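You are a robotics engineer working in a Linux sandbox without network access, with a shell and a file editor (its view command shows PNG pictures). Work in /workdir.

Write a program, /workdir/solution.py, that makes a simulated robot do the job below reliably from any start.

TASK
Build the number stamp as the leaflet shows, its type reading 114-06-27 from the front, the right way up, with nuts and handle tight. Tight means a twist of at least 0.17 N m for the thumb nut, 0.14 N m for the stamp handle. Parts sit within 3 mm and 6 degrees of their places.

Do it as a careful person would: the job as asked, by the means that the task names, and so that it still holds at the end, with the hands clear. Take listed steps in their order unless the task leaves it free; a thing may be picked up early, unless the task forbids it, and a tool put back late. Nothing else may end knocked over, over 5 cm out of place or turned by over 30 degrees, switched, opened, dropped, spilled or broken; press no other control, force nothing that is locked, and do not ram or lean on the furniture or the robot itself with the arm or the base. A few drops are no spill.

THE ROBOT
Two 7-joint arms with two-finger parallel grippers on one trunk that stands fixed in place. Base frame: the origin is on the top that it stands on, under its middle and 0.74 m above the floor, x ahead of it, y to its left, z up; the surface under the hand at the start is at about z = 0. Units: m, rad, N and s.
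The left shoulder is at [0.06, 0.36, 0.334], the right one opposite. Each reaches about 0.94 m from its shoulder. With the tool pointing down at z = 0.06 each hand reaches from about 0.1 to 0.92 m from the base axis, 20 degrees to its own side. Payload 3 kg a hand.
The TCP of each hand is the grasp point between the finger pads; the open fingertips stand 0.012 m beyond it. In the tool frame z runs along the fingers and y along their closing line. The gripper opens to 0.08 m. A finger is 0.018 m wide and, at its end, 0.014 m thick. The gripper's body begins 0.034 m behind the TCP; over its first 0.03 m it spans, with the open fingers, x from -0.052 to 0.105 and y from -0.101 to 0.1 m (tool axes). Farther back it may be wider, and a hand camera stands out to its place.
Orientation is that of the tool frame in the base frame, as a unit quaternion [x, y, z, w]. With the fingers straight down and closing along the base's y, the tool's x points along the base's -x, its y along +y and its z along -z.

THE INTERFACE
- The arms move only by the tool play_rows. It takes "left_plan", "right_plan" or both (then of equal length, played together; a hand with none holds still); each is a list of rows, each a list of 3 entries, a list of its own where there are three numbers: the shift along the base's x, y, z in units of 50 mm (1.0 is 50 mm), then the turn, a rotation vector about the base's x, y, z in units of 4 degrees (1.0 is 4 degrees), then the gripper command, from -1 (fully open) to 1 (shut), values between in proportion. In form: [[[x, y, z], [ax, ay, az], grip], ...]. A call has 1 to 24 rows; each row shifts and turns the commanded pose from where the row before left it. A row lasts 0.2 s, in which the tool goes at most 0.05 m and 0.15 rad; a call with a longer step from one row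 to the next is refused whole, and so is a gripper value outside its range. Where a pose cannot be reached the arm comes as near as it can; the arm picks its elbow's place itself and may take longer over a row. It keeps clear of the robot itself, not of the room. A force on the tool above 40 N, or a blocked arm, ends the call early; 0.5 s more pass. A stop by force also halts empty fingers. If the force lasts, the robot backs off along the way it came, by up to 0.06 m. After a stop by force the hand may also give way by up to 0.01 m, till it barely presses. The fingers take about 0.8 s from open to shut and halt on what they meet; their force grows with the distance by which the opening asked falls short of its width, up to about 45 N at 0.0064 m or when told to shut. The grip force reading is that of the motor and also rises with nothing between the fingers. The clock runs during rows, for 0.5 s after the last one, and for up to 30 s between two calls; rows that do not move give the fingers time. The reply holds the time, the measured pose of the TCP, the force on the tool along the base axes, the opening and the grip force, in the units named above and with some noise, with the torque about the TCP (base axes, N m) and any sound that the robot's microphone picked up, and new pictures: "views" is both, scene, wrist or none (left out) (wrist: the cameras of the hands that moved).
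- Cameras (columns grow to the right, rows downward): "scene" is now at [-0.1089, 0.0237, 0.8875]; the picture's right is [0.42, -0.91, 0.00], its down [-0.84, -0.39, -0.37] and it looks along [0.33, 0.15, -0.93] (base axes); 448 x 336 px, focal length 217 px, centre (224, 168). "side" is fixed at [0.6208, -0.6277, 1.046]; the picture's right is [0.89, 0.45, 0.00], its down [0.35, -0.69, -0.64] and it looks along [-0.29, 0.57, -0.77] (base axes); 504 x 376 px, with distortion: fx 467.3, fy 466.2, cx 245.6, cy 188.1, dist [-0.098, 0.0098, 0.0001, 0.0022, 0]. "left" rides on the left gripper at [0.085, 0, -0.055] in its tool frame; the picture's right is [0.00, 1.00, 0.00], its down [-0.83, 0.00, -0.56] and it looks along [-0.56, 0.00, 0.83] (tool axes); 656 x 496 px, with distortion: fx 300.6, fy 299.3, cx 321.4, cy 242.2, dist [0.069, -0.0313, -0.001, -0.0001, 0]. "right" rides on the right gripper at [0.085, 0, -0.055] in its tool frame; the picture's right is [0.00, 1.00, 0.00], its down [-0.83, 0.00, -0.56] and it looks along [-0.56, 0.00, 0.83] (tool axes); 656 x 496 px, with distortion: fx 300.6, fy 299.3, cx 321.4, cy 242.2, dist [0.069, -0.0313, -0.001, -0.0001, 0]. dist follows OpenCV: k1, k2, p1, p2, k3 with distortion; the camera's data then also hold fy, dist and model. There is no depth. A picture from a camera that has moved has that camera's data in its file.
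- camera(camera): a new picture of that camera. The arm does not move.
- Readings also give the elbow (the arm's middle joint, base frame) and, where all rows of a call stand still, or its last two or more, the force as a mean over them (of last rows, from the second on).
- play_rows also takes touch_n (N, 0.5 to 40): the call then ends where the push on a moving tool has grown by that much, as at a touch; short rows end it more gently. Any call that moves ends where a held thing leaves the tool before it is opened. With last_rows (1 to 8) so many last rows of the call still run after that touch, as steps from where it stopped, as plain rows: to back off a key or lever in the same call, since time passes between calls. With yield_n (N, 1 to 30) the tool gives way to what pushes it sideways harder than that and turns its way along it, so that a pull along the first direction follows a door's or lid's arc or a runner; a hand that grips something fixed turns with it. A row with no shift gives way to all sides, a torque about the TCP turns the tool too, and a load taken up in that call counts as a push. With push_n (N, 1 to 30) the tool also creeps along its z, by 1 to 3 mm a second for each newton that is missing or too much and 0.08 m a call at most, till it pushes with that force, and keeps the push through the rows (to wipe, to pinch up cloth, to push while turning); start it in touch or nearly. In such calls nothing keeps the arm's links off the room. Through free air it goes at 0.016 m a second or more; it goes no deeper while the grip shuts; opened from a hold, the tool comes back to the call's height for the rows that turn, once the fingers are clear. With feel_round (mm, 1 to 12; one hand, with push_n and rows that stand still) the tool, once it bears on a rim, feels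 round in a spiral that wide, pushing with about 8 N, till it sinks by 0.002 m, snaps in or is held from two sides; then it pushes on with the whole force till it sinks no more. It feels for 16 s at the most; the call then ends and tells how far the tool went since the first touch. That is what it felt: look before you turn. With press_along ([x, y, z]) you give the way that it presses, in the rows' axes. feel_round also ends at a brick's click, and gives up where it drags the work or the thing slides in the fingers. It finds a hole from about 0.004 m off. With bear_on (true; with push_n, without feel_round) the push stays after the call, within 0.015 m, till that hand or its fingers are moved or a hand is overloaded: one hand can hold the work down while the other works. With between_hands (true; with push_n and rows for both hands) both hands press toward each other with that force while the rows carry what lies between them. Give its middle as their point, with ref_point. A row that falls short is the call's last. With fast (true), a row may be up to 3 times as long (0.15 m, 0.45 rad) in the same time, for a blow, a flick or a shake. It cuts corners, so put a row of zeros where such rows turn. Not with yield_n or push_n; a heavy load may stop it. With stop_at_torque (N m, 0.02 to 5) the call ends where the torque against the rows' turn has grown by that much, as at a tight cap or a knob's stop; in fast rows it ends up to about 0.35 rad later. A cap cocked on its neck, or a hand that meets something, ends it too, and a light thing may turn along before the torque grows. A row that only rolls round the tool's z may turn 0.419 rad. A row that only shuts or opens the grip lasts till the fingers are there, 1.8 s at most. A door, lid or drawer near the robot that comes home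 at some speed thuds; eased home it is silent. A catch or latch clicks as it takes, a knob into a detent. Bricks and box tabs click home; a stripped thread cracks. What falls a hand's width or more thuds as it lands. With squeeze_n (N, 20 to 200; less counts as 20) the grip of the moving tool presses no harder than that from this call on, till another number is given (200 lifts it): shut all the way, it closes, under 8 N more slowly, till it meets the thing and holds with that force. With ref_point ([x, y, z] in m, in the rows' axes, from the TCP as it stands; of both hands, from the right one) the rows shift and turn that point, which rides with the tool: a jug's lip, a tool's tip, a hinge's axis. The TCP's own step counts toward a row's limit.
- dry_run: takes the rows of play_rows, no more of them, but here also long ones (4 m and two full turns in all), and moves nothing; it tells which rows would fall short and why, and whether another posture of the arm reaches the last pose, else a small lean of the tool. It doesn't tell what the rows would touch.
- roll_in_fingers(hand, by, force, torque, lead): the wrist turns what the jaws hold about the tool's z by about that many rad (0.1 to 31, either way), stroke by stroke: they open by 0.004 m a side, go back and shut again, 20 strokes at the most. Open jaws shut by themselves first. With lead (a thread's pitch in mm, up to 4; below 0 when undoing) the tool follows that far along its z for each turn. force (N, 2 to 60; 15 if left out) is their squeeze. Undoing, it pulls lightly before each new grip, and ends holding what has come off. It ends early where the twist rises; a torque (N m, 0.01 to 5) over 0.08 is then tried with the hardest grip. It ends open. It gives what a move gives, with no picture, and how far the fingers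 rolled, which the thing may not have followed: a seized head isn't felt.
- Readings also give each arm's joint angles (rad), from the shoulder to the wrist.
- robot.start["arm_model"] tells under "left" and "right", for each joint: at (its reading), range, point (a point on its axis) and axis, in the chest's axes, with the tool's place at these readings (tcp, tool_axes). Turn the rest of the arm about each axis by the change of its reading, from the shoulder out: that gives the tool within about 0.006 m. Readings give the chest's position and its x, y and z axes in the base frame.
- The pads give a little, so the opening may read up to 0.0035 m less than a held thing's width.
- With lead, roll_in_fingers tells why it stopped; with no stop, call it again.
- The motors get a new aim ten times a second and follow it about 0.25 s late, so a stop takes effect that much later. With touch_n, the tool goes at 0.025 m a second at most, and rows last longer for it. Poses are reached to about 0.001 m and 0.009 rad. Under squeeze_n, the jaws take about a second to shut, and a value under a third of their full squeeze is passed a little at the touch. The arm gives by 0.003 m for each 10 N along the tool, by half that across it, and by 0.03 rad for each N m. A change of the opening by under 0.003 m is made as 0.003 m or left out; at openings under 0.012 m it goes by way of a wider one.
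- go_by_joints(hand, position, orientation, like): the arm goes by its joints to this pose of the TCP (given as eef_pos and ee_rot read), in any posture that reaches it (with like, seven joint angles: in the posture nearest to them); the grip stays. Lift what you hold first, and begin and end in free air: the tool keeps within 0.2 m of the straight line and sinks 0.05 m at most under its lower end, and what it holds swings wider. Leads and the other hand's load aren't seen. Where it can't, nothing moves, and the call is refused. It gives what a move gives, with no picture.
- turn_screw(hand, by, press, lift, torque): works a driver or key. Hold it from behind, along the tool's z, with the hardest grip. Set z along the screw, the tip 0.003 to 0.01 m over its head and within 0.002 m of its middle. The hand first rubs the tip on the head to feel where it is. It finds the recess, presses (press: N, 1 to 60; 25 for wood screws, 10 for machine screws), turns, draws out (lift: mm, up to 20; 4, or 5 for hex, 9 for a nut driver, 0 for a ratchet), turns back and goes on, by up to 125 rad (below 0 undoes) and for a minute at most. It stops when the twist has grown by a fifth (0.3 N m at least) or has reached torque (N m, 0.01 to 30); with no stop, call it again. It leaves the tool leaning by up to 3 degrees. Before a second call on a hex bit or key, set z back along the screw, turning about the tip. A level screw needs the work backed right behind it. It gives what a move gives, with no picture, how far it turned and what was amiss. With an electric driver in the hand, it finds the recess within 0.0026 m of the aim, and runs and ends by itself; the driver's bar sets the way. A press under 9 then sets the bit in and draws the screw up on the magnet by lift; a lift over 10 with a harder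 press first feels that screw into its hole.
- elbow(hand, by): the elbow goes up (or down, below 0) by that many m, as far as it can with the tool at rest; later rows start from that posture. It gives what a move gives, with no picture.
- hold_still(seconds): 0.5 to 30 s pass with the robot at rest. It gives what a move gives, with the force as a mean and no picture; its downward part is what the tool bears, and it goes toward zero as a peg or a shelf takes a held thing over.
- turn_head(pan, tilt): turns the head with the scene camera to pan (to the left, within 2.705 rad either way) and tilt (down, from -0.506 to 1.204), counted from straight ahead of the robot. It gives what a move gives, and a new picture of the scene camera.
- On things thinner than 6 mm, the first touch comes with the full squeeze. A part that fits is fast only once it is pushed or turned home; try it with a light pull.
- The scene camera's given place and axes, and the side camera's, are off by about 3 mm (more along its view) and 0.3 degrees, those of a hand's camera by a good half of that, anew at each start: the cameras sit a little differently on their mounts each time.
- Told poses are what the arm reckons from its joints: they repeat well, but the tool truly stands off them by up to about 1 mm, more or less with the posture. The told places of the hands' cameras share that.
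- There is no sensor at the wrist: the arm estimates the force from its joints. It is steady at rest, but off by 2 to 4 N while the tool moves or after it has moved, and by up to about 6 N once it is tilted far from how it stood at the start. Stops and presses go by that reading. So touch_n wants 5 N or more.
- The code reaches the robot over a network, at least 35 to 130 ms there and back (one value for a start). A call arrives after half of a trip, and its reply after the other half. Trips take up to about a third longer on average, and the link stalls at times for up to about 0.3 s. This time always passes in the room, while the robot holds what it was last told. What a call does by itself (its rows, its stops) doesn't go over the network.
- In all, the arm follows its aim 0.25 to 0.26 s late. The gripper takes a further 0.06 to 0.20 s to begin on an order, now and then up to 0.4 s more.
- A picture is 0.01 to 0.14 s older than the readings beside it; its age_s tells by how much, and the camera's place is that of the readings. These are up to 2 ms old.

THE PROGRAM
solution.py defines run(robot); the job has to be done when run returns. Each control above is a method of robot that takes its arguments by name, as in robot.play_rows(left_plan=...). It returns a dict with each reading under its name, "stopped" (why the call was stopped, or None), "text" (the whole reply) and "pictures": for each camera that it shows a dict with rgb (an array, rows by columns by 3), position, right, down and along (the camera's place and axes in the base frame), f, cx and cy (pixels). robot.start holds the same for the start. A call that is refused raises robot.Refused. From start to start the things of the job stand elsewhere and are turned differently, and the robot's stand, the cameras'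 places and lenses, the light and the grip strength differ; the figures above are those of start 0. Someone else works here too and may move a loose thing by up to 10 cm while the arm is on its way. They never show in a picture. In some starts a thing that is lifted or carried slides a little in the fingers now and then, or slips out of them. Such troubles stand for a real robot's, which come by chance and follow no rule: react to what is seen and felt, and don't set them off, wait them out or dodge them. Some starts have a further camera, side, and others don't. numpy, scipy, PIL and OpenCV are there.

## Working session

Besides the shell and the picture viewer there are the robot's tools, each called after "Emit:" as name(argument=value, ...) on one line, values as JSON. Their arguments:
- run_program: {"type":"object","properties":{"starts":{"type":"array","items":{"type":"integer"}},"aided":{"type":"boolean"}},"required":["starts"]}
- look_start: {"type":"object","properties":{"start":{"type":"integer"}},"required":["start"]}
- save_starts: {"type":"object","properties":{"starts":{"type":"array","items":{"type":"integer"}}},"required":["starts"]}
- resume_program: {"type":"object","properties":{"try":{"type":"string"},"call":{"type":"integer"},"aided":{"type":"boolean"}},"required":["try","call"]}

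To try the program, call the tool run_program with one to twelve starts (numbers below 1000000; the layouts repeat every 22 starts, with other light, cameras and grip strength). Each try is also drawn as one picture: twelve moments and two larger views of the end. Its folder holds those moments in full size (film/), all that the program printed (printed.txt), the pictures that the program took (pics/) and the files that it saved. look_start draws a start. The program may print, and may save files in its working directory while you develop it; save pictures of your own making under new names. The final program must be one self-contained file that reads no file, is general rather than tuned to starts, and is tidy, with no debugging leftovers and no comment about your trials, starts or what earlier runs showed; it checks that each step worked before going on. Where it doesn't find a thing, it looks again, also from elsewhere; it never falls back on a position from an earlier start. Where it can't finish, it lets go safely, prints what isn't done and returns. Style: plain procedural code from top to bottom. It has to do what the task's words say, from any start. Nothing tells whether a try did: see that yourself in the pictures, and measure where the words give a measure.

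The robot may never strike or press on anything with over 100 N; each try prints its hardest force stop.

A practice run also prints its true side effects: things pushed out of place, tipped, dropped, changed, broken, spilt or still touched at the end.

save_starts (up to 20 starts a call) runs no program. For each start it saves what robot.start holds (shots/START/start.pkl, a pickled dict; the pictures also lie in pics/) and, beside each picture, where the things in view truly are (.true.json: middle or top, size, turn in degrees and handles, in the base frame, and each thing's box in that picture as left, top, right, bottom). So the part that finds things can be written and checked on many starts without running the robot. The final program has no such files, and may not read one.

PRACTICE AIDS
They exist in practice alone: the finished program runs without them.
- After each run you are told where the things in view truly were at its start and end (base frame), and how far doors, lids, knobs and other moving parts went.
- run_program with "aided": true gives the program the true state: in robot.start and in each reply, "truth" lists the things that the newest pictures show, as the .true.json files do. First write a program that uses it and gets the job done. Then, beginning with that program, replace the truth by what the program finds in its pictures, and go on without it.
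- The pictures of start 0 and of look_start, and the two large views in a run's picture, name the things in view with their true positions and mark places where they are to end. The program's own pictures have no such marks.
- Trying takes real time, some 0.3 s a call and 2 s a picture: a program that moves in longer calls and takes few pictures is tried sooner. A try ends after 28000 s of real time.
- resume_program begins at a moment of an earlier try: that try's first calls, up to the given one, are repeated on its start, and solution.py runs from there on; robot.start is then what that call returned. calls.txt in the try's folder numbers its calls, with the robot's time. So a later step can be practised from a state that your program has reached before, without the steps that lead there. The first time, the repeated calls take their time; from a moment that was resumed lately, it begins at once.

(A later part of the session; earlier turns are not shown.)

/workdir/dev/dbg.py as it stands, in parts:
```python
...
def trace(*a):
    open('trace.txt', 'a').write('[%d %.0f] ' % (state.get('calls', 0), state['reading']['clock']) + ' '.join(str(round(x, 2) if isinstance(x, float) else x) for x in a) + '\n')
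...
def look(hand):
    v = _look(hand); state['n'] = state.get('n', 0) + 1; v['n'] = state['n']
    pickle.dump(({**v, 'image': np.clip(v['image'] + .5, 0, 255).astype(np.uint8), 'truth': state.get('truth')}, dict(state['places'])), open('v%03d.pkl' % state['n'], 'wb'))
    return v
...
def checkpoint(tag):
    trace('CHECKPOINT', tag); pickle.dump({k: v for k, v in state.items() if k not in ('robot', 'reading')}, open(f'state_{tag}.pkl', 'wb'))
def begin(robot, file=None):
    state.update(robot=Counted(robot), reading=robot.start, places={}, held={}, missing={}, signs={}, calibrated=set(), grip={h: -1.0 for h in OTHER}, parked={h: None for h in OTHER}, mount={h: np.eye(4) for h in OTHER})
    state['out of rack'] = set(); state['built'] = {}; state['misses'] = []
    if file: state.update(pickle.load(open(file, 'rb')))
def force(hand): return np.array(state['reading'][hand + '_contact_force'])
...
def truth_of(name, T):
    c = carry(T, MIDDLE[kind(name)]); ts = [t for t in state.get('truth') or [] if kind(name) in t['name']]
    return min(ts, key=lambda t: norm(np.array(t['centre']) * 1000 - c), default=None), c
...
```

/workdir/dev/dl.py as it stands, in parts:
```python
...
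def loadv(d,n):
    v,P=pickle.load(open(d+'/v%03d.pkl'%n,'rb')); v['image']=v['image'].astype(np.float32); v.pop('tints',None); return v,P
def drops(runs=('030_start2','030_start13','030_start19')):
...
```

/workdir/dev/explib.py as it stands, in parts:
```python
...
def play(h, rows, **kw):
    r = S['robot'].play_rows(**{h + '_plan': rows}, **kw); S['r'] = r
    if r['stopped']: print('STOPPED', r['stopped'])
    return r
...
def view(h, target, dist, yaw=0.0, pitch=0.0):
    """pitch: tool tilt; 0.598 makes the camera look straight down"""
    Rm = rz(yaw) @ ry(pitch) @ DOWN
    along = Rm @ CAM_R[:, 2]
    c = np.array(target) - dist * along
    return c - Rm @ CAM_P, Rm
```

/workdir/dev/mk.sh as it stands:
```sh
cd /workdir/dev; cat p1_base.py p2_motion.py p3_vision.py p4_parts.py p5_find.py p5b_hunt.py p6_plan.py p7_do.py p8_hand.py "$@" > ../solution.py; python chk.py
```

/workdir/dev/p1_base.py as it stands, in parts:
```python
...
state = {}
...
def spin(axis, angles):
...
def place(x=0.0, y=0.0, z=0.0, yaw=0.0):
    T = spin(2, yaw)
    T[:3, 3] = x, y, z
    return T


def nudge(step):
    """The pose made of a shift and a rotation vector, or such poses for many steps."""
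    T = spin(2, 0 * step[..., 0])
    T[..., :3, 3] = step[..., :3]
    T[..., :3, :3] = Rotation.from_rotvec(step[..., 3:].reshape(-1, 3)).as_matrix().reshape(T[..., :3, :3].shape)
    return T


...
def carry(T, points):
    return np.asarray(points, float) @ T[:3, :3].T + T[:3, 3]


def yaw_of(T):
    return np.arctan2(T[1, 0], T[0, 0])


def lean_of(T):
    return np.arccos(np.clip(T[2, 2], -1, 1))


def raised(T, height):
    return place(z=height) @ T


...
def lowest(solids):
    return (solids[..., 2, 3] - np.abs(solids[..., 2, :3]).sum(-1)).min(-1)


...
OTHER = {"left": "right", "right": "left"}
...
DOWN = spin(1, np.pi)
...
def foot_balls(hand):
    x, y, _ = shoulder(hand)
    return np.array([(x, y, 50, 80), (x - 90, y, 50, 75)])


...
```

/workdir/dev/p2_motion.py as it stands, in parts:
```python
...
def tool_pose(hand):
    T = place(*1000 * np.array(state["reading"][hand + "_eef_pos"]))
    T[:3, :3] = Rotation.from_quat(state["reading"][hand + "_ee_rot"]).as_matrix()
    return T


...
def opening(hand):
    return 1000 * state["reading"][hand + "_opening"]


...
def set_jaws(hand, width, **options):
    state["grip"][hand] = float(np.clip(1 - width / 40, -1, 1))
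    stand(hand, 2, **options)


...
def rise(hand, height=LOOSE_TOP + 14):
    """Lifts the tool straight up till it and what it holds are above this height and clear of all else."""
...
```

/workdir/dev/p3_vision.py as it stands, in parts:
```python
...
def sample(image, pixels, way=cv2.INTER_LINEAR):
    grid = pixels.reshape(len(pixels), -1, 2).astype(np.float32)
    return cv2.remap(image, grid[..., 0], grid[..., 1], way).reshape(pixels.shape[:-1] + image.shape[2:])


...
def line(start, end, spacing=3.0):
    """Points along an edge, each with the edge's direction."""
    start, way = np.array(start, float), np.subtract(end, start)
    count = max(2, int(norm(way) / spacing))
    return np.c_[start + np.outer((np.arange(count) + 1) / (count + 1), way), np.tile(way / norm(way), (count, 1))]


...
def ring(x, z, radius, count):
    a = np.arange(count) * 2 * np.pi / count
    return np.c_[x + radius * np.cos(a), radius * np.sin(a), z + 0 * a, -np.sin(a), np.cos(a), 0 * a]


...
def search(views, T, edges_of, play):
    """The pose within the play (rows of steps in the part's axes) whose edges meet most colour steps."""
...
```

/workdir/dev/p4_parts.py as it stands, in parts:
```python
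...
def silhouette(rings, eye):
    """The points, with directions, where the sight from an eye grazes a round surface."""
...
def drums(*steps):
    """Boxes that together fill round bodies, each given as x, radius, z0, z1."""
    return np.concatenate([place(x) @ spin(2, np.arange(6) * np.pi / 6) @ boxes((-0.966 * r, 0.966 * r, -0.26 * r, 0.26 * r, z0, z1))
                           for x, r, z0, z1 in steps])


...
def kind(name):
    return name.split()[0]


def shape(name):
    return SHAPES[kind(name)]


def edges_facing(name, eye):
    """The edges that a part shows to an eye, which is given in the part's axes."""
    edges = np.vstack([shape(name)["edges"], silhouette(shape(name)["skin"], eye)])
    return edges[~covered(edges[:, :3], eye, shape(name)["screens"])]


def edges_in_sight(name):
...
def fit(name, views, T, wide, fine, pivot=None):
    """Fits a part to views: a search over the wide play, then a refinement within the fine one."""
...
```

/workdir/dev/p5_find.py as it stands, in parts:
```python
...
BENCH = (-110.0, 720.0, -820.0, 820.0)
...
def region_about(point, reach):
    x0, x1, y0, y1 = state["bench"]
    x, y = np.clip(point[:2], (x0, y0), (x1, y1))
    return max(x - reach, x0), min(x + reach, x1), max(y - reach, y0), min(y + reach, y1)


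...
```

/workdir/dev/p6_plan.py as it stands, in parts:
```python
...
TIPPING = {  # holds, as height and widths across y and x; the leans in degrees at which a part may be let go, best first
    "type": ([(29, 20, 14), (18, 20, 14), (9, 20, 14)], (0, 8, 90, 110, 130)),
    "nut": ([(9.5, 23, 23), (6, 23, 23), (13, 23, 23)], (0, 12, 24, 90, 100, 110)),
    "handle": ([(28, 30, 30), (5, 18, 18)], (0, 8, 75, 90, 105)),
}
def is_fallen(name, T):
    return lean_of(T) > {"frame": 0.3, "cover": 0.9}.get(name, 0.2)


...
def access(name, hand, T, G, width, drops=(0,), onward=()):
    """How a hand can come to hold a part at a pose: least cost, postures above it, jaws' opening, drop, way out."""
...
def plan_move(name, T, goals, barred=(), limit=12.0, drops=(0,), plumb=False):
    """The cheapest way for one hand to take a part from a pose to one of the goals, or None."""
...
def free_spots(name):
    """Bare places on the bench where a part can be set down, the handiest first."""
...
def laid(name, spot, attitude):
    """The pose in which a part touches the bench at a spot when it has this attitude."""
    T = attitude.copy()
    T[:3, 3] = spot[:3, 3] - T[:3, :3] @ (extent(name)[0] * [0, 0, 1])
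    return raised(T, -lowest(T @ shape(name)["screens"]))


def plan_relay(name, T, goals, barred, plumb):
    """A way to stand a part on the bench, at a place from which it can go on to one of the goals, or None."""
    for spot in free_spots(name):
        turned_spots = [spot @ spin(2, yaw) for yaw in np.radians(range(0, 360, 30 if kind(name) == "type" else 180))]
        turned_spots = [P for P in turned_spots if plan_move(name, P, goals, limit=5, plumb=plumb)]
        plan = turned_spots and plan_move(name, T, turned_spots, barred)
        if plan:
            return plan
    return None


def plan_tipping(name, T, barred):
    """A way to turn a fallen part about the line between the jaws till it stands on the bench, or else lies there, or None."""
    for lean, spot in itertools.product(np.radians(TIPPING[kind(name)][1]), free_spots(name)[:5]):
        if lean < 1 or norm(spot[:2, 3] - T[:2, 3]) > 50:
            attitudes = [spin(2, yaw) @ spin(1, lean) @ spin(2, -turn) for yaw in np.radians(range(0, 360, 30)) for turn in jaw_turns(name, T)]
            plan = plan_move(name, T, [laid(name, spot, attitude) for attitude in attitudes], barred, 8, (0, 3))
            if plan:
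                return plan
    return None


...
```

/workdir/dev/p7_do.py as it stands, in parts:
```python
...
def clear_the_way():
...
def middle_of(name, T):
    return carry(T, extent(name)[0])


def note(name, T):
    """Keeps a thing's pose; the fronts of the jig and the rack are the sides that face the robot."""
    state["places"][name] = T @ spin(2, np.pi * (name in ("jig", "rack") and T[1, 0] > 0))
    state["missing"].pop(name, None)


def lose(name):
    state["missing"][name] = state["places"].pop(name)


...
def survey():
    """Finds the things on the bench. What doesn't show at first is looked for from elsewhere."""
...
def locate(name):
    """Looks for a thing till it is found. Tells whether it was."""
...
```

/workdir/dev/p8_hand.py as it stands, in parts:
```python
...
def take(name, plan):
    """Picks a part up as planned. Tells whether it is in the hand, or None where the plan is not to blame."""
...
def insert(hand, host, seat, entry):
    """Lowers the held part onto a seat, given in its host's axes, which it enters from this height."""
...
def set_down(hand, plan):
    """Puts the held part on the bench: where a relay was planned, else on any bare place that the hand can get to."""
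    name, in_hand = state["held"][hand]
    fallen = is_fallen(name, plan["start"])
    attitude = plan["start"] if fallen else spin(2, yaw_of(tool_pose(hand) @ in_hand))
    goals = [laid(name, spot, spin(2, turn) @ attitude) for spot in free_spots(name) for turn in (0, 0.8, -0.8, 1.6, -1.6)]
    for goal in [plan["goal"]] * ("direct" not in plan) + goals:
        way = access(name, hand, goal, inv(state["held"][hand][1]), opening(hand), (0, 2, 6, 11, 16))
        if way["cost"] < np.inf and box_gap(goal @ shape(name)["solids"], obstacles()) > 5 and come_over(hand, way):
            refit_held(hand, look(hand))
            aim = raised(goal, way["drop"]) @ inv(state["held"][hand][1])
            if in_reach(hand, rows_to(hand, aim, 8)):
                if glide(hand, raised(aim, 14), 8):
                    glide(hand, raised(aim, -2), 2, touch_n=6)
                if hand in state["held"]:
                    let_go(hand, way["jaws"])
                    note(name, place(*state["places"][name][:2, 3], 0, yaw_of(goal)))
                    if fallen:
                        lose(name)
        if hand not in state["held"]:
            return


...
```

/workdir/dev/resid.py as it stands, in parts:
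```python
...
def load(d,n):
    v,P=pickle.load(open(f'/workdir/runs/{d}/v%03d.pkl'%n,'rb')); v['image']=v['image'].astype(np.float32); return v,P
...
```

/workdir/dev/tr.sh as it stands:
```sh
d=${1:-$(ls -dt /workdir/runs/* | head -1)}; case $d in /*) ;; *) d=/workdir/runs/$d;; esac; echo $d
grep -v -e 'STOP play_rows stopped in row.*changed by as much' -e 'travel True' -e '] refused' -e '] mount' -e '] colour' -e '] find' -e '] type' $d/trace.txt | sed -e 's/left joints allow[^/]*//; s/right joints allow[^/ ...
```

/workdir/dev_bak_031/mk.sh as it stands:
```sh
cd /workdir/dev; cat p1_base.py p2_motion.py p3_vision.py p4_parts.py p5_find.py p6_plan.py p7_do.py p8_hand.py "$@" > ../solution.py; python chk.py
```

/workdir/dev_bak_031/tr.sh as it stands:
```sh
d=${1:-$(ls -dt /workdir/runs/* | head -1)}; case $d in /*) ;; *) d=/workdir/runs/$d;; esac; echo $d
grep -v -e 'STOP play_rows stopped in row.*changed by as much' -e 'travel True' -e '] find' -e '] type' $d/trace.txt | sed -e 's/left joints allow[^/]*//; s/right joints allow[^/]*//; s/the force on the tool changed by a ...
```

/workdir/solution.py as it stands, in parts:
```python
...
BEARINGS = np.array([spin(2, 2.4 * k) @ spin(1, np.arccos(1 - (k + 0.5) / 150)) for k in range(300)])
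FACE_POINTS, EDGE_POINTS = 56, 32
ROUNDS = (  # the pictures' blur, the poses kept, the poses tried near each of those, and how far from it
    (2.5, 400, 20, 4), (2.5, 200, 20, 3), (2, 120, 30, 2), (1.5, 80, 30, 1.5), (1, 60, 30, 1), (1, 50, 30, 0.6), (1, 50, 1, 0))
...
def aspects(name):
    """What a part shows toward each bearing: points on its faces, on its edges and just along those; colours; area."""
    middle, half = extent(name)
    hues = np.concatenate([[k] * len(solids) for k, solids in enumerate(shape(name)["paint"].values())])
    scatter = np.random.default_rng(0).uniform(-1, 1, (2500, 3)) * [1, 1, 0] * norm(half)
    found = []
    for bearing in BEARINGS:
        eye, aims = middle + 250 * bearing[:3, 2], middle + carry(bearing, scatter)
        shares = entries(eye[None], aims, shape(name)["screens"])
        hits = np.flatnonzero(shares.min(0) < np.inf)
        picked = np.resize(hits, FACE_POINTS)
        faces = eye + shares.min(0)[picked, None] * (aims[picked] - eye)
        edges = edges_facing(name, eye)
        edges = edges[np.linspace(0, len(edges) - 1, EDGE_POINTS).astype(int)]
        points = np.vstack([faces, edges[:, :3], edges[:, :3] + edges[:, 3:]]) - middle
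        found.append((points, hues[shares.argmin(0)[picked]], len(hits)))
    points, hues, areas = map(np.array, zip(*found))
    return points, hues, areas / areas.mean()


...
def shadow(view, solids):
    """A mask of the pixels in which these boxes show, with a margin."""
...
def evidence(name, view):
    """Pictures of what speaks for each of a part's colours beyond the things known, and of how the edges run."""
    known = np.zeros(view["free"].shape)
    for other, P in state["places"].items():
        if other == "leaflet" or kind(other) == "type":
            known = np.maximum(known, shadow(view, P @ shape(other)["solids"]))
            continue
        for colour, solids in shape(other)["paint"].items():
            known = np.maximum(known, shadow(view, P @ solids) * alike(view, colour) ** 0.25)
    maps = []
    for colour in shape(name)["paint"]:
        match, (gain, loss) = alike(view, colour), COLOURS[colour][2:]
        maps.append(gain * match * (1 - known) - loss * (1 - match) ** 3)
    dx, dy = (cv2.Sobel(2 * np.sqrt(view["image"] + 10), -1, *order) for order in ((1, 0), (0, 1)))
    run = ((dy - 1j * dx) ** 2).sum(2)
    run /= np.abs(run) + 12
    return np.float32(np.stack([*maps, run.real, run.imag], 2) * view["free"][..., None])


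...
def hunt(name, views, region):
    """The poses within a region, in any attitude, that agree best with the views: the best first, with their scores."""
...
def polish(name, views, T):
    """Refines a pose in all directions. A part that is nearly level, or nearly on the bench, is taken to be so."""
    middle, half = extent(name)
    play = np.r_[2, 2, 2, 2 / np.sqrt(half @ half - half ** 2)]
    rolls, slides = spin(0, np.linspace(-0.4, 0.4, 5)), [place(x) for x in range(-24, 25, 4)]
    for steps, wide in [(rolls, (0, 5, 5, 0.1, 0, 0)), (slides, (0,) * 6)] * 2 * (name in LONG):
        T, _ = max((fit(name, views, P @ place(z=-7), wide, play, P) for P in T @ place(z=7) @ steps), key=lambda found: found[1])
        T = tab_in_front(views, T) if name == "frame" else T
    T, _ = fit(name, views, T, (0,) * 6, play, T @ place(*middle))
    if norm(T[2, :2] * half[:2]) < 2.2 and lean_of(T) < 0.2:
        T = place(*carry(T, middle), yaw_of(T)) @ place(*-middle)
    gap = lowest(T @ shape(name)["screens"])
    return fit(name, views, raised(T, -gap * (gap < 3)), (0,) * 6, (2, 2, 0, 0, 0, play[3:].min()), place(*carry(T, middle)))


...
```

View /tmp/m.png

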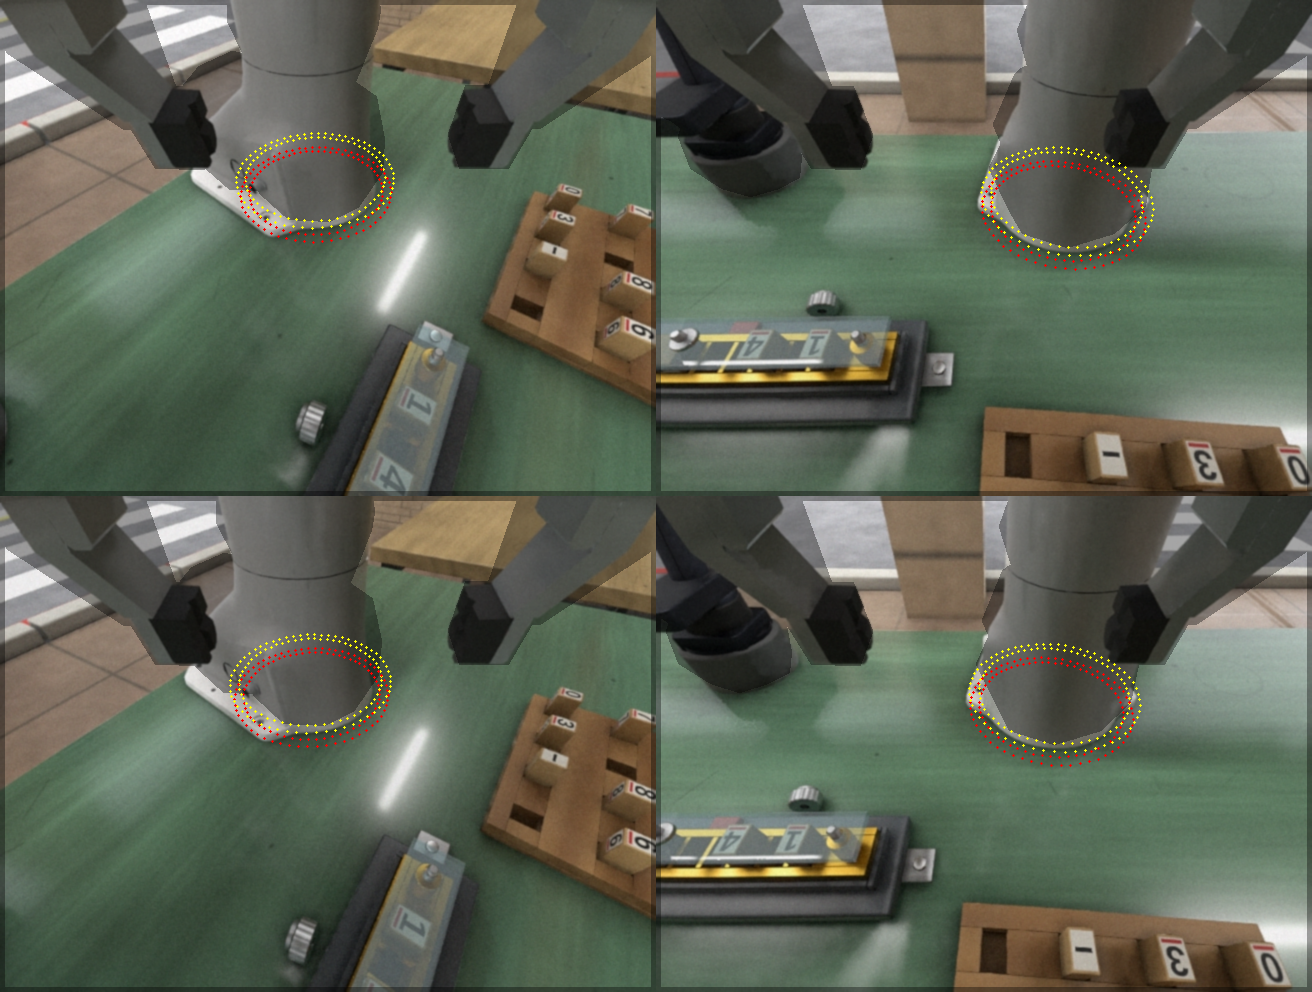

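View /tmp/m2.png

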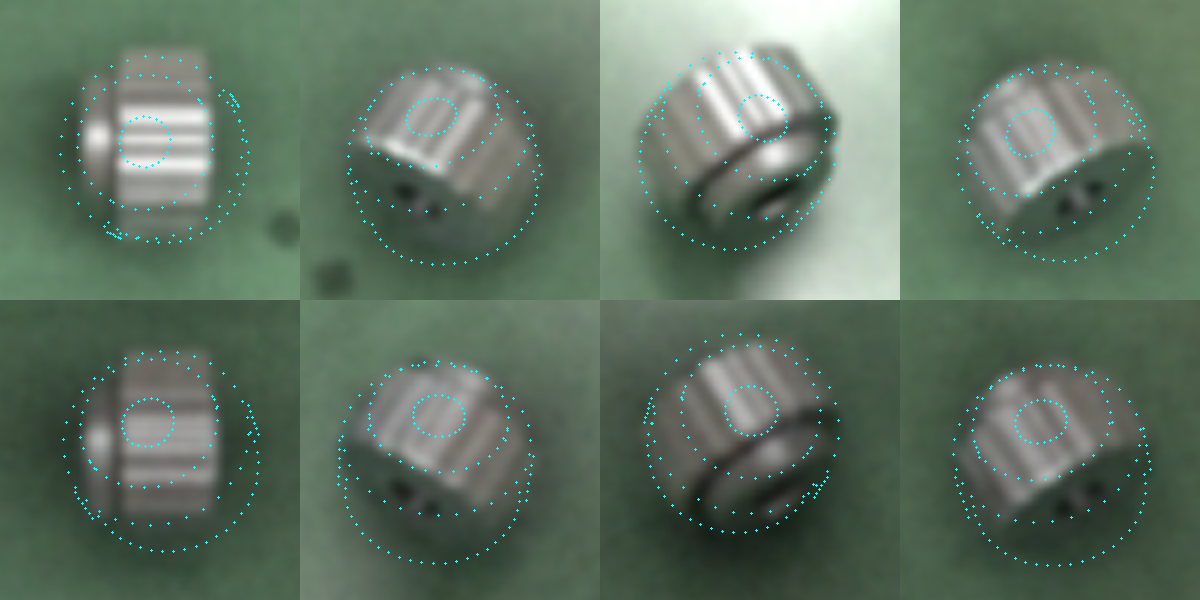

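```bash
cd /workdir/dev; python - <<'E'
s=open('p5b_hunt.py').read()
s=s.replace('''    known = np.zeros(view["free"].shape)
''','''    known = shadow(view, FOOT_PLATES)
''')
s=s.replace('''FACE_POINTS, EDGE_POINTS = 56, 32
''','''FOOT_PLATES = np.concatenate([place(x, y) @ drums((0, 90, 0, 30)) for hand in OTHER for x, y, _, _ in foot_balls(hand)])
KNURL = np.vstack([line((x, y, 5), (x, y, 14), 2) for x, y in ring(0, 0, 11.3, 24)[:, :2]])
FACE_POINTS, EDGE_POINTS = 56, 32
''')
s=s.replace('''        edges = edges_facing(name, eye)
        edges = edges[np''','''        edges = edges_facing(name, eye)
        if name == "nut":
            edges = np.vstack([edges, KNURL[KNURL[:, :2] @ bearing[:2, 2] > 6.5]])
        edges = edges[np''')
open('p5b_hunt.py','w').write(s)
E
cat > t55.py <<'E'
from dl import *
import re
k=sys.argv[1]; part=int(sys.argv[2]); C=[]
for d in sorted(glob.glob('/workdir/runs/03[3-9]*')):
    for l in open(d+'/trace.txt'):
        m=re.search(r'inspect ('+k+r'[ 0-9]*) (\[[^\]]*\]) \S+ \S+ \[([^\]]*)\]',l)
        if m and len(eval(m.group(2)))>2: C.append((d,m.group(1).strip(),eval(m.group(2)),np.array(m.group(3).split(),float)))
if k=='nut':
    for e in pickle.load(open('/tmp/drops.pkl','rb')):
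        if kind(e['name'])==k: C.append((e['d'],e['name'],e['ns'],e['c']))
for d,name,ns,p in C[part::2]:
    vs=[loadv(d,n)[0] for n in ns]; state['places']=loadv(d,ns[0])[1]; state['bench']=BENCH
    t=min([t for v in vs for t in v['truth'] if k in t['name']],key=lambda t:norm(np.array(t['centre'])*1000-p),default=None)
    if not t: continue
    c=np.array(t['centre'])*1000
    sc,T=hunt(name,vs,region_about(p,27))[0]; l0=np.degrees(lean_of(T)); T,met=polish(name,vs,T); print(d[-10:],ns[0],'score %.2f met %.2f'%(sc,met),(middle_of(name,T)-c).round(1),'lean %.0f %.0f'%(l0,np.degrees(lean_of(T))),t['tilt'],flush=True)
E
(OMP_NUM_THREADS=1 timeout 500 python t55.py nut 0 > /tmp/a.txt 2>&1 &  OMP_NUM_THREADS=1 timeout 500 python t55.py nut 1 > /tmp/b.txt 2>&1; wait); cat /tmp/a.txt /tmp/b.txt
```

```text
033_start7 142 score 1.97 met 0.72 [-0.4 -0.3 -0. ] lean 175 177 180
033_start7 156 score 2.00 met 0.69 [-0.3 -0.3 -0.3] lean 174 179 180
033_start7 210 score 2.00 met 0.67 [-48.  -38.9 -69. ] lean 173 177 1
033_start7 232 score 1.55 met 0.62 [-0.6  0.2  0.1] lean 86 84 90
033_start7 240 score 1.60 met 0.69 [-0.6 -0.3 -0.1] lean 78 86 90
033_start9 112 score 2.23 met 0.68 [ 0.4 -0.6 -0.5] lean 4 0 0
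033_start9 166 score 2.01 met 0.70 [-0.4 -0.9 -0.2] lean 177 178 180
033_start9 181 score 0.88 met 0.42 [-135.6  -43.9   -1.9] lean 11 24 90
033_start9 196 score 1.56 met 0.68 [ 0.1  0.1 -1.1] lean 86 85 90
033_start9 211 score 1.45 met 0.69 [-0.2 -0.6 -1.3] lean 84 88 90
030_start2 106 score 0.57 met 0.31 [-38.   -8.4   2. ] lean 163 165 180
30_start13 100 score 1.54 met 0.71 [-3.5 -2.7 -1.3] lean 91 91 90
30_start19 102 score 1.84 met 0.60 [ 0.8  0.8 -0.5] lean 7 0 0
033_start7 149 score 2.03 met 0.71 [-0.5 -0.2 -0.1] lean 177 178 180
033_start7 167 score 1.59 met 0.72 [-0.3 -0.  -1.1] lean 88 88 90
033_start7 221 score 2.09 met 0.76 [ 15.6  26.3 -24.2] lean 177 178 98
033_start7 236 score 1.49 met 0.60 [0.1 0.9 0.1] lean 98 102 90
033_start7 251 score 1.46 met 0.68 [-0.1  0.3 -1.3] lean 88 90 90
033_start9 124 score 1.52 met 0.71 [-0.2  0.1 -1.1] lean 88 87 90
033_start9 177 score 1.47 met 0.79 [ 0.3 -0.  -1.2] lean 87 91 90
033_start9 185 score 0.73 met 0.47 [ 43.9 -66.4  44. ] lean 62 64 90
033_start9 207 score 1.52 met 0.65 [ 1.4 -0.  -0.9] lean 82 81 90
033_start9 215 score 0.41 met 0.32 [  4.7 133.6   0.2] lean 95 103 90
030_start2 112 score 1.92 met 0.70 [-0.1 -0.6 -0.1] lean 175 178 180
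30_start13 106 score 1.67 met 0.71 [ 0.7  0.5 -0.4] lean 4 0 0
30_start19 108 score 0.52 met 0.70 [ 4.3 -5.4 -1.3] lean 89 89 90
```

```bash
cd /workdir/dev; python - <<'E'
s=open('p5b_hunt.py').read()
a=s.index("    if norm(T[2, :2] * half[:2]) < 2.2")
s=s[:a]+'''    lean = min(np.radians(RESTS[kind(name)]), key=lambda rest: abs(rest - lean_of(T)))
    if abs(lean - lean_of(T)) < min(2.2 / half[0], 0.25) or kind(name) == "nut" and abs(lean - lean_of(T)) < 0.25:
        axis = np.cross([0, 0, 1], T[:3, 2] + 1e-9)
        T = place(*carry(T, middle)) @ nudge(np.r_[0, 0, 0, axis / norm(axis) * (lean - lean_of(T))]) @ place(*-carry(T, middle)) @ T
    gap = lowest(T @ shape(name)["screens"])
    return fit(name, views, raised(T, -gap * (gap < 3)), (0,) * 6, (2, 2, 0, 0, 0, play[3:].min()), place(*carry(T, middle)))
'''
print(s[a:])
E
sed -n '/^def polish/,$p' p5b_hunt.py
```

```text
    lean = min(np.radians(RESTS[kind(name)]), key=lambda rest: abs(rest - lean_of(T)))
    if abs(lean - lean_of(T)) < min(2.2 / half[0], 0.25) or kind(name) == "nut" and abs(lean - lean_of(T)) < 0.25:
        axis = np.cross([0, 0, 1], T[:3, 2] + 1e-9)
        T = place(*carry(T, middle)) @ nudge(np.r_[0, 0, 0, axis / norm(axis) * (lean - lean_of(T))]) @ place(*-carry(T, middle)) @ T
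    gap = lowest(T @ shape(name)["screens"])
    return fit(name, views, raised(T, -gap * (gap < 3)), (0,) * 6, (2, 2, 0, 0, 0, play[3:].min()), place(*carry(T, middle)))

def polish(name, views, T):
    """Refines a pose in all directions. A part that is nearly level, or nearly on the bench, is taken to be so."""
    middle, half = extent(name)
    play = np.r_[2, 2, 2, 2 / np.sqrt(half @ half - half ** 2)]
    rolls, slides = spin(0, np.linspace(-0.4, 0.4, 5)), [place(x) for x in range(-24, 25, 4)]
    for steps, wide in [(rolls, (0, 5, 5, 0.1, 0, 0)), (slides, (0,) * 6)] * 2 * (name in LONG):
        T, _ = max((fit(name, views, P @ place(z=-7), wide, play, P) for P in T @ place(z=7) @ steps), key=lambda found: found[1])
        T = tab_in_front(views, T) if name == "frame" else T
    T, _ = fit(name, views, T, (0,) * 6, play, T @ place(*middle))
    if norm(T[2, :2] * half[:2]) < 2.2 and lean_of(T) < 0.2:
        T = place(*carry(T, middle), yaw_of(T)) @ place(*-middle)
    gap = lowest(T @ shape(name)["screens"])
    return fit(name, views, raised(T, -gap * (gap < 3)), (0,) * 6, (2, 2, 0, 0, 0, play[3:].min()), place(*carry(T, middle)))
```

```bash
cd /workdir/dev; python - <<'E'
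s=open('p5b_hunt.py').read()
s=s.replace('''    if norm(T[2, :2] * half[:2]) < 2.2 and lean_of(T) < 0.2:
        T = place(*carry(T, middle), yaw_of(T)) @ place(*-middle)
''','''    excess = (lean_of(T) + np.pi / 4) % (np.pi / 2) - np.pi / 4
    if abs(excess) < 0.25 and (kind(name) == "nut" or norm(T[2, :2] * half[:2]) < 2.2):
        axis = np.cross(T[:3, 2] + 1e-9, [0, 0, 1])
        T = T @ place(*middle) @ nudge(np.r_[0, 0, 0, excess * axis @ T[:3, :3] / norm(axis)]) @ place(*-middle)
''')
open('p5b_hunt.py','w').write(s)
s=open('p6_plan.py').read()
s=s.replace("(0, 8, 90, 110, 130))","(0, 8, 90, 110, 130, 180))").replace("(0, 12, 24, 90, 100, 110))","(0, 12, 24, 90, 100, 110, 180))").replace("(0, 8, 75, 90, 105))","(0, 8, 75, 90, 105, 180))")
s=s.replace('''        if lean < 1 or norm(spot[:2, 3] - T[:2, 3]) > 50:''','''        if lean < 1 or lean < lean_of(T) + 0.35 and norm(spot[:2, 3] - T[:2, 3]) > 50:''')
open('p6_plan.py','w').write(s)
s=open('p8_hand.py').read()
s=s.replace('''        way = access(name, hand, goal, inv(state["held"][hand][1]), opening(hand), (0, 2, 6, 11, 16))''','''        way = access(name, hand, goal, plan["G"], plan["width"], (0, 3, 6, 11, 16))''')
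open('p8_hand.py','w').write(s)
E
cat > x13.py <<'E'

_let_go = let_go
def tr(tag, hand, name, T):
    look(hand); t, c = truth_of(name, T); trace('   ', tag, 'believed', c.round(1), 'true', t and ((np.array(t['centre']) * 1000).round(1), t['tilt']), 'F', force(hand), 'open %.1f' % opening(hand), 'n', state['n'])
def let_go(hand, jaws):
    name, in_hand = state["held"].pop(hand); T = tool_pose(hand) @ in_hand
    note(name, T); tr('before', hand, name, T)
    set_jaws(hand, jaws); tr('opened', hand, name, T)
    rise(hand); tr('risen', hand, name, T)
def lay(name):
    T = state['places'][name]
    for lean, spot in itertools.product((1.3, 1.0), free_spots(name)[:4]):
        plan = plan_move(name, T, [laid(name, spot, spin(2, yaw) @ spin(1, lean * (1.2 if name != 'handle' else 1)) @ spin(2, turn)) for yaw in np.radians(range(0, 360, 45)) for turn in np.radians(range(0, 360, 90))], (), 9, (0, 3, 8))
        if plan and take(name, plan):
            set_down(plan['hand'], plan); name in state['places'] and lose(name); return
def stand_up(name):
    for _ in range(3):
        if name not in state['places'] and not locate(name): return
        T = state['places'][name]
        if not is_fallen(name, T): return trace('STANDS', name)
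        plan = plan_tipping(name, T, [])
        if not plan: return trace('no plan')
        trace('=====', name, '%.0f->%.0f' % (np.degrees(lean_of(T)), np.degrees(lean_of(plan['goal']))), plan['hand'], plan['G'][:3, 3], 'tilts', [round(np.degrees(lean_of(P @ plan['G'] @ DOWN))) for P in (T, plan['goal'])], plan['put']['drop'])
        if take(name, plan): set_down(plan['hand'], plan)
        rise(plan['hand'])
def run(robot):
    begin(robot); clear_the_way(); survey(); checkpoint('survey')
    for name in ('handle', 'nut 1', 'type 0'):
        lay(name); stand_up(name)
E
sh mk.sh p9_job.py dbg.py x13.py
```

```text
(no output)
```

Emit:
run_program(starts=[9], aided=true)

```text
start 9: the program crashed; ended at 146 s after 94 calls; force stops 0; side effects: ns handle is still touched; picture: runs/034_start9/film.png
truly, at the start (base frame, m): stamp frame middle [0.214, -0.198, 0.023], turned -85.0 degrees; number type middle [0.359, 0.384, 0.023], turned -93.0 degrees; number type middle [0.413, 0.335, 0.023], turned -93.0 degrees; number type middle [0.298, 0.296, 0.023], turned -93.0 degrees; dash type middle [0.418, 0.427, 0.023], turned -93.0 degrees; number type middle [0.306, 0.433, 0.023], turned -93.0 degrees; number type middle [0.354, 0.293, 0.023], turned -93.0 degrees; dash type middle [0.301, 0.341, 0.023], turned -93.0 degrees; number type middle [0.415, 0.381, 0.023], turned -93.0 degrees; number type middle [0.362, 0.43, 0.023], turned -93.0 degrees; stamp cover middle [0.14, -0.162, 0.008], turned -85.0 degrees; thumb nut middle [0.38, -0.021, 0.008], turned -94.0 degrees; thumb nut middle [0.374, -0.177, 0.008], turned -102.0 degrees; stamp handle middle [0.408, -0.314, 0.018], turned 101.0 degrees; stamp leaflet middle [0.578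, 0.077, 0.133], turned -94.0 degrees; spare type middle [0.303, 0.387, 0.023], turned -93.0 degrees
truly, at the end (base frame, m): stamp frame middle [0.214, -0.198, 0.023], turned -85.0 degrees; number type middle [0.359, 0.384, 0.023], turned -93.0 degrees; number type middle [0.413, 0.335, 0.023], turned -93.0 degrees; number type middle [0.298, 0.296, 0.023], turned -93.0 degrees; dash type middle [0.418, 0.427, 0.023], turned -93.0 degrees; number type middle [0.306, 0.433, 0.023], turned -93.0 degrees; number type middle [0.354, 0.293, 0.023], turned -93.0 degrees; dash type middle [0.301, 0.341, 0.023], turned -93.0 degrees; number type middle [0.415, 0.381, 0.023], turned -93.0 degrees; number type middle [0.362, 0.43, 0.023], turned -93.0 degrees; stamp cover middle [0.14, -0.162, 0.008], turned -85.0 degrees; thumb nut middle [0.38, -0.021, 0.008], turned -94.0 degrees; thumb nut middle [0.374, -0.177, 0.008], turned -102.0 degrees; stamp handle middle [0.36, 0.081, 0.013], turned -42.0 degrees; spare type middle [0.41, 0.29, 0.023], turned -93.0 degrees; stamp leaflet middle [0.578, 0.077, 0.133], turned -94.0 degrees
Traceback (most recent call last):
  File "solution.py", line 1971, in run
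    lay(name); stand_up(name)
               ~~~~~~~~^^^^^^
  File "solution.py", line 1966, in stand_up
    if take(name, plan): set_down(plan['hand'], plan)
       ~~~~^^^^^^^^^^^^
  File "solution.py", line 1604, in take
    T, _ = fit(name, [look(hand)], T, (0,) * 6, (1.5, 1.5, 0, 0, 0, turn))
           ~~~^^^^^^^^^^^^^^^^^^^^^^^^^^^^^^^^^^^^^^^^^^^^^^^^^^^^^^^^^^^^
  File "solution.py", line 1897, in fit
    U, met = _fit(name, views, T, *a, **k)
             ~~~~^^^^^^^^^^^^^^^^^^^^^^^^^
  File "solution.py", line 761, in fit
    return refine(views, T, edges_of, play_about(T, pivot, fine))
  File "solution.py", line 586, in refine
    steps, motion = gather(views, T, edges_of, reach)
                    ~~~~~~^^^^^^^^^^^^^^^^^^^^^^^^^^^
  File "solution.py", line 560, in gather
    found = [edge_profiles(view, T, edges, reach) for view in views for edges in [edges_of(view, T)] if len(edges)]
                                                                                  ~~~~~~~~^^^^^^^^^
  File "solution.py", line 739, in edges_of
    edges = edges[is_free(view, project(view, carry(T, edges[:, :3])))]
                  ~~~~~~~^^^^^^^^^^^^^^^^^^^^^^^^^^^^^^^^^^^^^^^^^^^^^
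  File "solution.py", line 506, in is_free
    return sample(view["free"], pixels, cv2.INTER_NEAREST) > 0
           ~~~~~~^^^^^^^^^^^^^^^^^^^^^^^^^^^^^^^^^^^^^^^^^
  File "solution.py", line 501, in sample
    grid = pixels.reshape(len(pixels), -1, 2).astype(np.float32)
           ~~~~~~~~~~~~~~^^^^^^^^^^^^^^^^^^^^
ValueError: cannot reshape array of size 0 into shape (0,newaxis,2)
```

```bash
cd /workdir/dev; sh tr.sh | grep -v -e '] hunt' -e '] down' -e '] err' | sed -E 's/\[(-?[0-9.]+ ){11}-?[0-9.]+\]//; s/array//' | cut -c1-150
```

```text
/workdir/runs/034_start9
[40 57] CHECKPOINT survey
[49 72] at grasp [0.09 -0.22 0.21] [0.3 0.27 -0.2]
[56 82] HELD 19 handle true-believed [1.1 -0.1 -0.7] true in tool [6.5 -0. 11.7] tilt 74 believed 74.7 met 0.78
[60 86] before believed [361. 80.6 11.7] true (([361., 80., 13.]), 77) F [1.9 0.8 3.7] open 28.5 n 20
[62 88] opened believed [361. 80.6 11.7] true (([360., 80., 13.]), 77) F [2.1 0.1 -0.4] open 45.5 n 21
[64 89] risen believed [361. 80.6 11.7] true (([360., 80., 13.]), 77) F [0.2 1.7 -2.] open 45.5 n 22
[81 126] inspect handle [26, 27, 28, 29] 3.9 0.86 [359.96 80.31 12.43] 76.61 0 TRUE (([360., 80., 13.]), 77)
[81 126] ===== handle 77->0 left [0. 0. 28.] tilts [21, 56] 0
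[89 143] at grasp [-0.92 0.21 0.45] [0.51 -0.43 -0.03]
```

```bash
cd /workdir/dev; python - <<'E'
s=open('p4_parts.py').read()
s=s.replace('''    edges = np.vstack([shape(name)["edges"], silhouette(shape(name)["skin"], eye)])
''','''    edges = np.vstack([shape(name)["edges"], silhouette(shape(name)["skin"], eye)])
    if name == "handle" and norm(eye[:2]) < 0.2 * abs(eye[2] - 29):
        edges = np.vstack([edges, ring(0, 29, 14.75, 48)])
''')
open('p4_parts.py','w').write(s)
s=open('p3_vision.py').read()
s=s.replace('''    return sample(view["free"], pixels, cv2.INTER_NEAREST) > 0
''','''    return sample(view["free"], pixels, cv2.INTER_NEAREST) > 0 if pixels.size else np.zeros(pixels.shape[:-1], bool)
''')
open('p3_vision.py','w').write(s)
E
cat > /tmp/e.py <<'E'
import sys; sys.path.insert(0,'/workdir/dev')
from lib import *
for name in ('handle','nut','type','cover','frame'):
    print(name,[len(edges_facing(name,np.array([0,0,29])+100*np.array([np.sin(a),0,np.cos(a)]))) for a in np.radians([0,3,6,9,12,15,20,30,60,90,150,165,170,175,180])])
E
python /tmp/e.py; sh mk.sh p9_job.py dbg.py x13.py
```

```text
handle [48, 52, 58, 68, 28, 34, 45, 71, 137, 143, 98, 78, 105, 85, 80]
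nut [72, 81, 85, 97, 99, 99, 99, 101, 114, 124, 122, 125, 123, 95, 88]
type [48, 52, 85, 85, 85, 85, 85, 91, 95, 65, 81, 90, 90, 90, 66]
cover [236, 236, 236, 236, 236, 236, 236, 236, 236, 236, 86, 86, 86, 86, 86]
frame [499, 505, 505, 505, 505, 505, 505, 505, 507, 0, 284, 284, 284, 284, 278]
```

Emit:
run_program(starts=[9], aided=true)

```text
start 9: the program crashed; ended at 78 s after 55 calls; force stops 0; side effects: none; picture: runs/035_start9/film.png
truly, at the start (base frame, m): stamp frame middle [0.214, -0.198, 0.023], turned -85.0 degrees; number type middle [0.359, 0.384, 0.023], turned -93.0 degrees; number type middle [0.413, 0.335, 0.023], turned -93.0 degrees; number type middle [0.298, 0.296, 0.023], turned -93.0 degrees; dash type middle [0.418, 0.427, 0.023], turned -93.0 degrees; number type middle [0.306, 0.433, 0.023], turned -93.0 degrees; number type middle [0.354, 0.293, 0.023], turned -93.0 degrees; dash type middle [0.301, 0.341, 0.023], turned -93.0 degrees; number type middle [0.415, 0.381, 0.023], turned -93.0 degrees; number type middle [0.362, 0.43, 0.023], turned -93.0 degrees; stamp cover middle [0.14, -0.162, 0.008], turned -85.0 degrees; thumb nut middle [0.38, -0.021, 0.008], turned -94.0 degrees; thumb nut middle [0.374, -0.177, 0.008], turned -102.0 degrees; stamp handle middle [0.408, -0.314, 0.018], turned 101.0 degrees; stamp leaflet middle [0.578, 0.077, 0.133], turned -94.0 degrees; spare type middle [0.303, 0.387, 0.023], turned -93.0 degrees
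truly, at the end (base frame, m): stamp frame middle [0.214, -0.198, 0.023], turned -85.0 degrees; number type middle [0.359, 0.384, 0.023], turned -93.0 degrees; number type middle [0.413, 0.335, 0.023], turned -93.0 degrees; number type middle [0.298, 0.296, 0.023], turned -93.0 degrees; dash type middle [0.418, 0.427, 0.023], turned -93.0 degrees; number type middle [0.306, 0.433, 0.023], turned -93.0 degrees; number type middle [0.354, 0.293, 0.023], turned -93.0 degrees; dash type middle [0.301, 0.341, 0.023], turned -93.0 degrees; number type middle [0.415, 0.381, 0.023], turned -93.0 degrees; number type middle [0.362, 0.43, 0.023], turned -93.0 degrees; stamp cover middle [0.14, -0.162, 0.008], turned -85.0 degrees; thumb nut middle [0.38, -0.021, 0.008], turned -94.0 degrees; thumb nut middle [0.374, -0.177, 0.008], turned -102.0 degrees; stamp handle middle [0.39, -0.28, 0.015], turned 33.0 degrees; cover rest middle [0.29, -0.19, 0.006], turned -90.0 degrees; stamp leaflet middle [0.578, 0.077, 0.133], turned -94.0 degrees
Traceback (most recent call last):
  File "solution.py", line 1973, in run
    lay(name); stand_up(name)
    ~~~^^^^^^
  File "solution.py", line 1958, in lay
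    if plan and take(name, plan):
                ~~~~^^^^^^^^^^^^
  File "solution.py", line 1573, in take
    hand, G, planned, sign = plan["hand"], plan["G"], state["places"][name], state["signs"].get(name)
                                                      ~~~~~~~~~~~~~~~^^^^^^
KeyError: 'handle'
```

```bash
cd /workdir/dev; sh tr.sh | grep -v -e '] hunt' -e '] down' -e '] err' | sed -E 's/\[(-?[0-9.]+ ){11}-?[0-9.]+\]//; s/array//' | cut -c1-150
```

```text
/workdir/runs/035_start9
[40 59] CHECKPOINT survey
[49 74] at grasp [0.04 0.27 0.11] [-0.13 0.27 0.39]
[53 77] STOP play_rows stopped in row 5 (right hand): the held thing left the tool; the commanded pose is now the measured one
[53 78] LOST handle 0.0 [407.2 -313.6 96.4]
```

```bash
cd /workdir/dev; sed -i 's/norm(eye\[:2\]) < 0.2 \* abs/norm(eye[:2]) < 0.3 * abs/' p4_parts.py; python - <<'E'
s=open('x13.py').read()
s=s.replace('''        if plan and take(name, plan):
            set_down(plan['hand'], plan); name in state['places'] and lose(name); return
''','''        if plan:
            take(name, plan) and set_down(plan['hand'], plan); name in state['places'] and lose(name); return
''')
open('x13.py','w').write(s)
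E
sh mk.sh p9_job.py dbg.py x13.py
```

```text
(no output)
```

Emit:
run_program(starts=[9], aided=true)

```text
start 9: the program ran to its end; ended at 370 s after 219 calls; force stops 0; side effects: none; picture: runs/036_start9/film.png
truly, at the start (base frame, m): stamp frame middle [0.214, -0.198, 0.023], turned -85.0 degrees; number type middle [0.359, 0.384, 0.023], turned -93.0 degrees; number type middle [0.413, 0.335, 0.023], turned -93.0 degrees; number type middle [0.298, 0.296, 0.023], turned -93.0 degrees; dash type middle [0.418, 0.427, 0.023], turned -93.0 degrees; number type middle [0.306, 0.433, 0.023], turned -93.0 degrees; number type middle [0.354, 0.293, 0.023], turned -93.0 degrees; dash type middle [0.301, 0.341, 0.023], turned -93.0 degrees; number type middle [0.415, 0.381, 0.023], turned -93.0 degrees; number type middle [0.362, 0.43, 0.023], turned -93.0 degrees; stamp cover middle [0.14, -0.162, 0.008], turned -85.0 degrees; thumb nut middle [0.38, -0.021, 0.008], turned -94.0 degrees; thumb nut middle [0.374, -0.177, 0.008], turned -102.0 degrees; stamp handle middle [0.408, -0.314, 0.018], turned 101.0 degrees; stamp leaflet middle [0.578, 0.077, 0.133], turned -94.0 degrees; spare type middle [0.303, 0.387, 0.023], turned -93.0 degrees
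truly, at the end (base frame, m): stamp frame middle [0.214, -0.198, 0.023], turned -85.0 degrees; number type middle [0.359, 0.384, 0.023], turned -93.0 degrees; number type middle [0.413, 0.336, 0.023], turned -93.0 degrees; number type middle [0.298, 0.295, 0.023], turned -93.0 degrees; dash type middle [0.418, 0.427, 0.023], turned -93.0 degrees; number type middle [0.359, 0.083, 0.018], turned -59.0 degrees; number type middle [0.354, 0.293, 0.023], turned -93.0 degrees; dash type middle [0.301, 0.341, 0.023], turned -93.0 degrees; number type middle [0.415, 0.381, 0.023], turned -93.0 degrees; number type middle [0.362, 0.43, 0.023], turned -93.0 degrees; stamp cover middle [0.14, -0.162, 0.008], turned -85.0 degrees; thumb nut middle [0.361, -0.004, 0.008], turned -43.0 degrees; thumb nut middle [0.374, -0.177, 0.008], turned -102.0 degrees; stamp handle middle [0.413, -0.248, 0.018], turned 102.0 degrees; stamp leaflet middle [0.578, 0.077, 0.133], turned -94.0 degrees; spare type middle [0.41, 0.29, 0.023], turned -93.0 degrees
```

```bash
cd /workdir/dev; sh tr.sh | grep -v -e '] hunt' -e '] down' -e '] err' | sed -E 's/\[(-?[0-9.]+ ){11}-?[0-9.]+\]//; s/array//' | cut -c1-150
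```

```text
/workdir/runs/036_start9
[40 56] CHECKPOINT survey
[45 68] not sighted handle 0.15 16
[60 101] inspect handle [20, 21, 22, 23] 3.6 0.83 [413.28 -248.25 18.] 0.0 0 TRUE (([413., -248., 18.]), 0)
[60 101] STANDS handle
[68 113] at grasp [-0.09 -0.58 0.32] [0.04 -0.24 -0.11]
[74 122] HELD 27 nut 1 true-believed [0.4 -0.4 0.5] true in tool [-6.1 -0.3 8.4] tilt 68 believed 68.1 met 0.0
[78 126] before believed [360. 0.4 13.1] true (([360., 1., 13.]), 69) F [-0.2 0. -0.7] open 22.2 n 28
[80 127] opened believed [360. 0.4 13.1] true (([356., 6., 12.]), 75) F [-0.6 0.9 -0.4] open 39.2 n 29
[82 129] risen believed [360. 0.4 13.1] true (([358., 9., 12.]), 90) F [1.1 -0.4 -1.4] open 39.2 n 30
[97 165] inspect nut 1 [34, 35, 36, 37] 1.49 0.67 [357.34 8.18 10.77] 90.0 0 TRUE (([358., 9., 12.]), 90)
[97 165] ===== nut 1 90->12 left [5.31 -0.96 15.63] tilts [26, 52] 3
[107 184] at grasp [-0.1 -0.11 -0.56] [-0.16 -0.14 -0.24]
[114 194] slid? 0.51 0.62 [2.06 -0.13 -2.23] 13.17
[114 194] HELD 41 nut 1 true-believed [2.5 0.1 -1.6] true in tool [-2.6 -0. 6.4] tilt 12 believed 11.9 met 0.51
[118 198] before believed [359.4 -0. 10.4] true (([360., 0., 13.]), 12) F [-0.2 -2.6 -1.9] open 21.8 n 42
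[120 199] opened believed [359.4 -0. 10.4] true (([361., -4., 8.]), 0) F [-0.3 -2.6 -1.6] open 38.9 n 43
[122 201] risen believed [359.4 -0. 10.4] true (([361., -4., 8.]), 0) F [-0.2 -4. -0.9] open 38.9 n 44
[137 234] inspect nut 1 [48, 49, 50, 51] 2.12 0.73 [360.51 -4. 7.5] 0.0 0 TRUE (([361., -4., 8.]), 0)
[137 234] STANDS nut 1
[145 250] at grasp [-0.66 0.16 -0.58] [-0.05 -0.1 -0.43]
[152 259] slid? 0.48 0.81 [0.35 -0.28 -0.61] 97.97
[152 259] HELD 55 type 0 true-believed [0.1 -0.1 -0.3] true in tool [9.3 -0.1 10.7] tilt 90 believed 98.0 met 0.48
[156 263] before believed [400.2 140.2 16.3] true (([400., 140., 16.]), 81) F [-0.8 -1.4 -0.9] open 20.0 n 56
[158 264] opened believed [400.2 140.2 16.3] true (([398., 134., 7.]), 90) F [-0.8 -1.4 -0.9] open 35.9 n 57
[160 266] risen believed [400.2 140.2 16.3] true (([398., 134., 7.]), 90) F [1.6 -1.7 -1.1] open 35.9 n 58
[175 299] inspect type 0 [62, 63, 64, 65] 2.22 0.9 [397.35 134.32 7.28] 89.39 0 TRUE (([398., 134., 7.]), 90)
[175 299] ===== type 0 89->8 right [-9.27 0. 32.75] tilts [21, 60] 0
[185 318] at grasp [0.08 -0.56 0.2] [-0.3 -0.01 -0.07]
[192 326] HELD 69 type 0 true-believed [-0.6 -0.5 0.3] true in tool [-10.9 -0.6 14.7] tilt 9 believed 8.2 met 0.9
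[196 331] before believed [359.7 80.3 18.6] true (([360., 80., 18.]), 9) F [1.8 3.2 -1.1] open 19.2 n 70
[198 332] opened believed [359.7 80.3 18.6] true (([359., 83., 18.]), 0) F [2.1 3.3 -1.6] open 36.3 n 71
[200 334] risen believed [359.7 80.3 18.6] true (([359., 83., 18.]), 0) F [1.8 1.1 -2.8] open 36.3 n 72
[216 370] inspect type 0 [76, 77, 78, 79] 1.85 0.74 [358.87 82.85 18.] 0.0 0 TRUE (([359., 83., 18.]), 0)
[216 370] STANDS type 0
```

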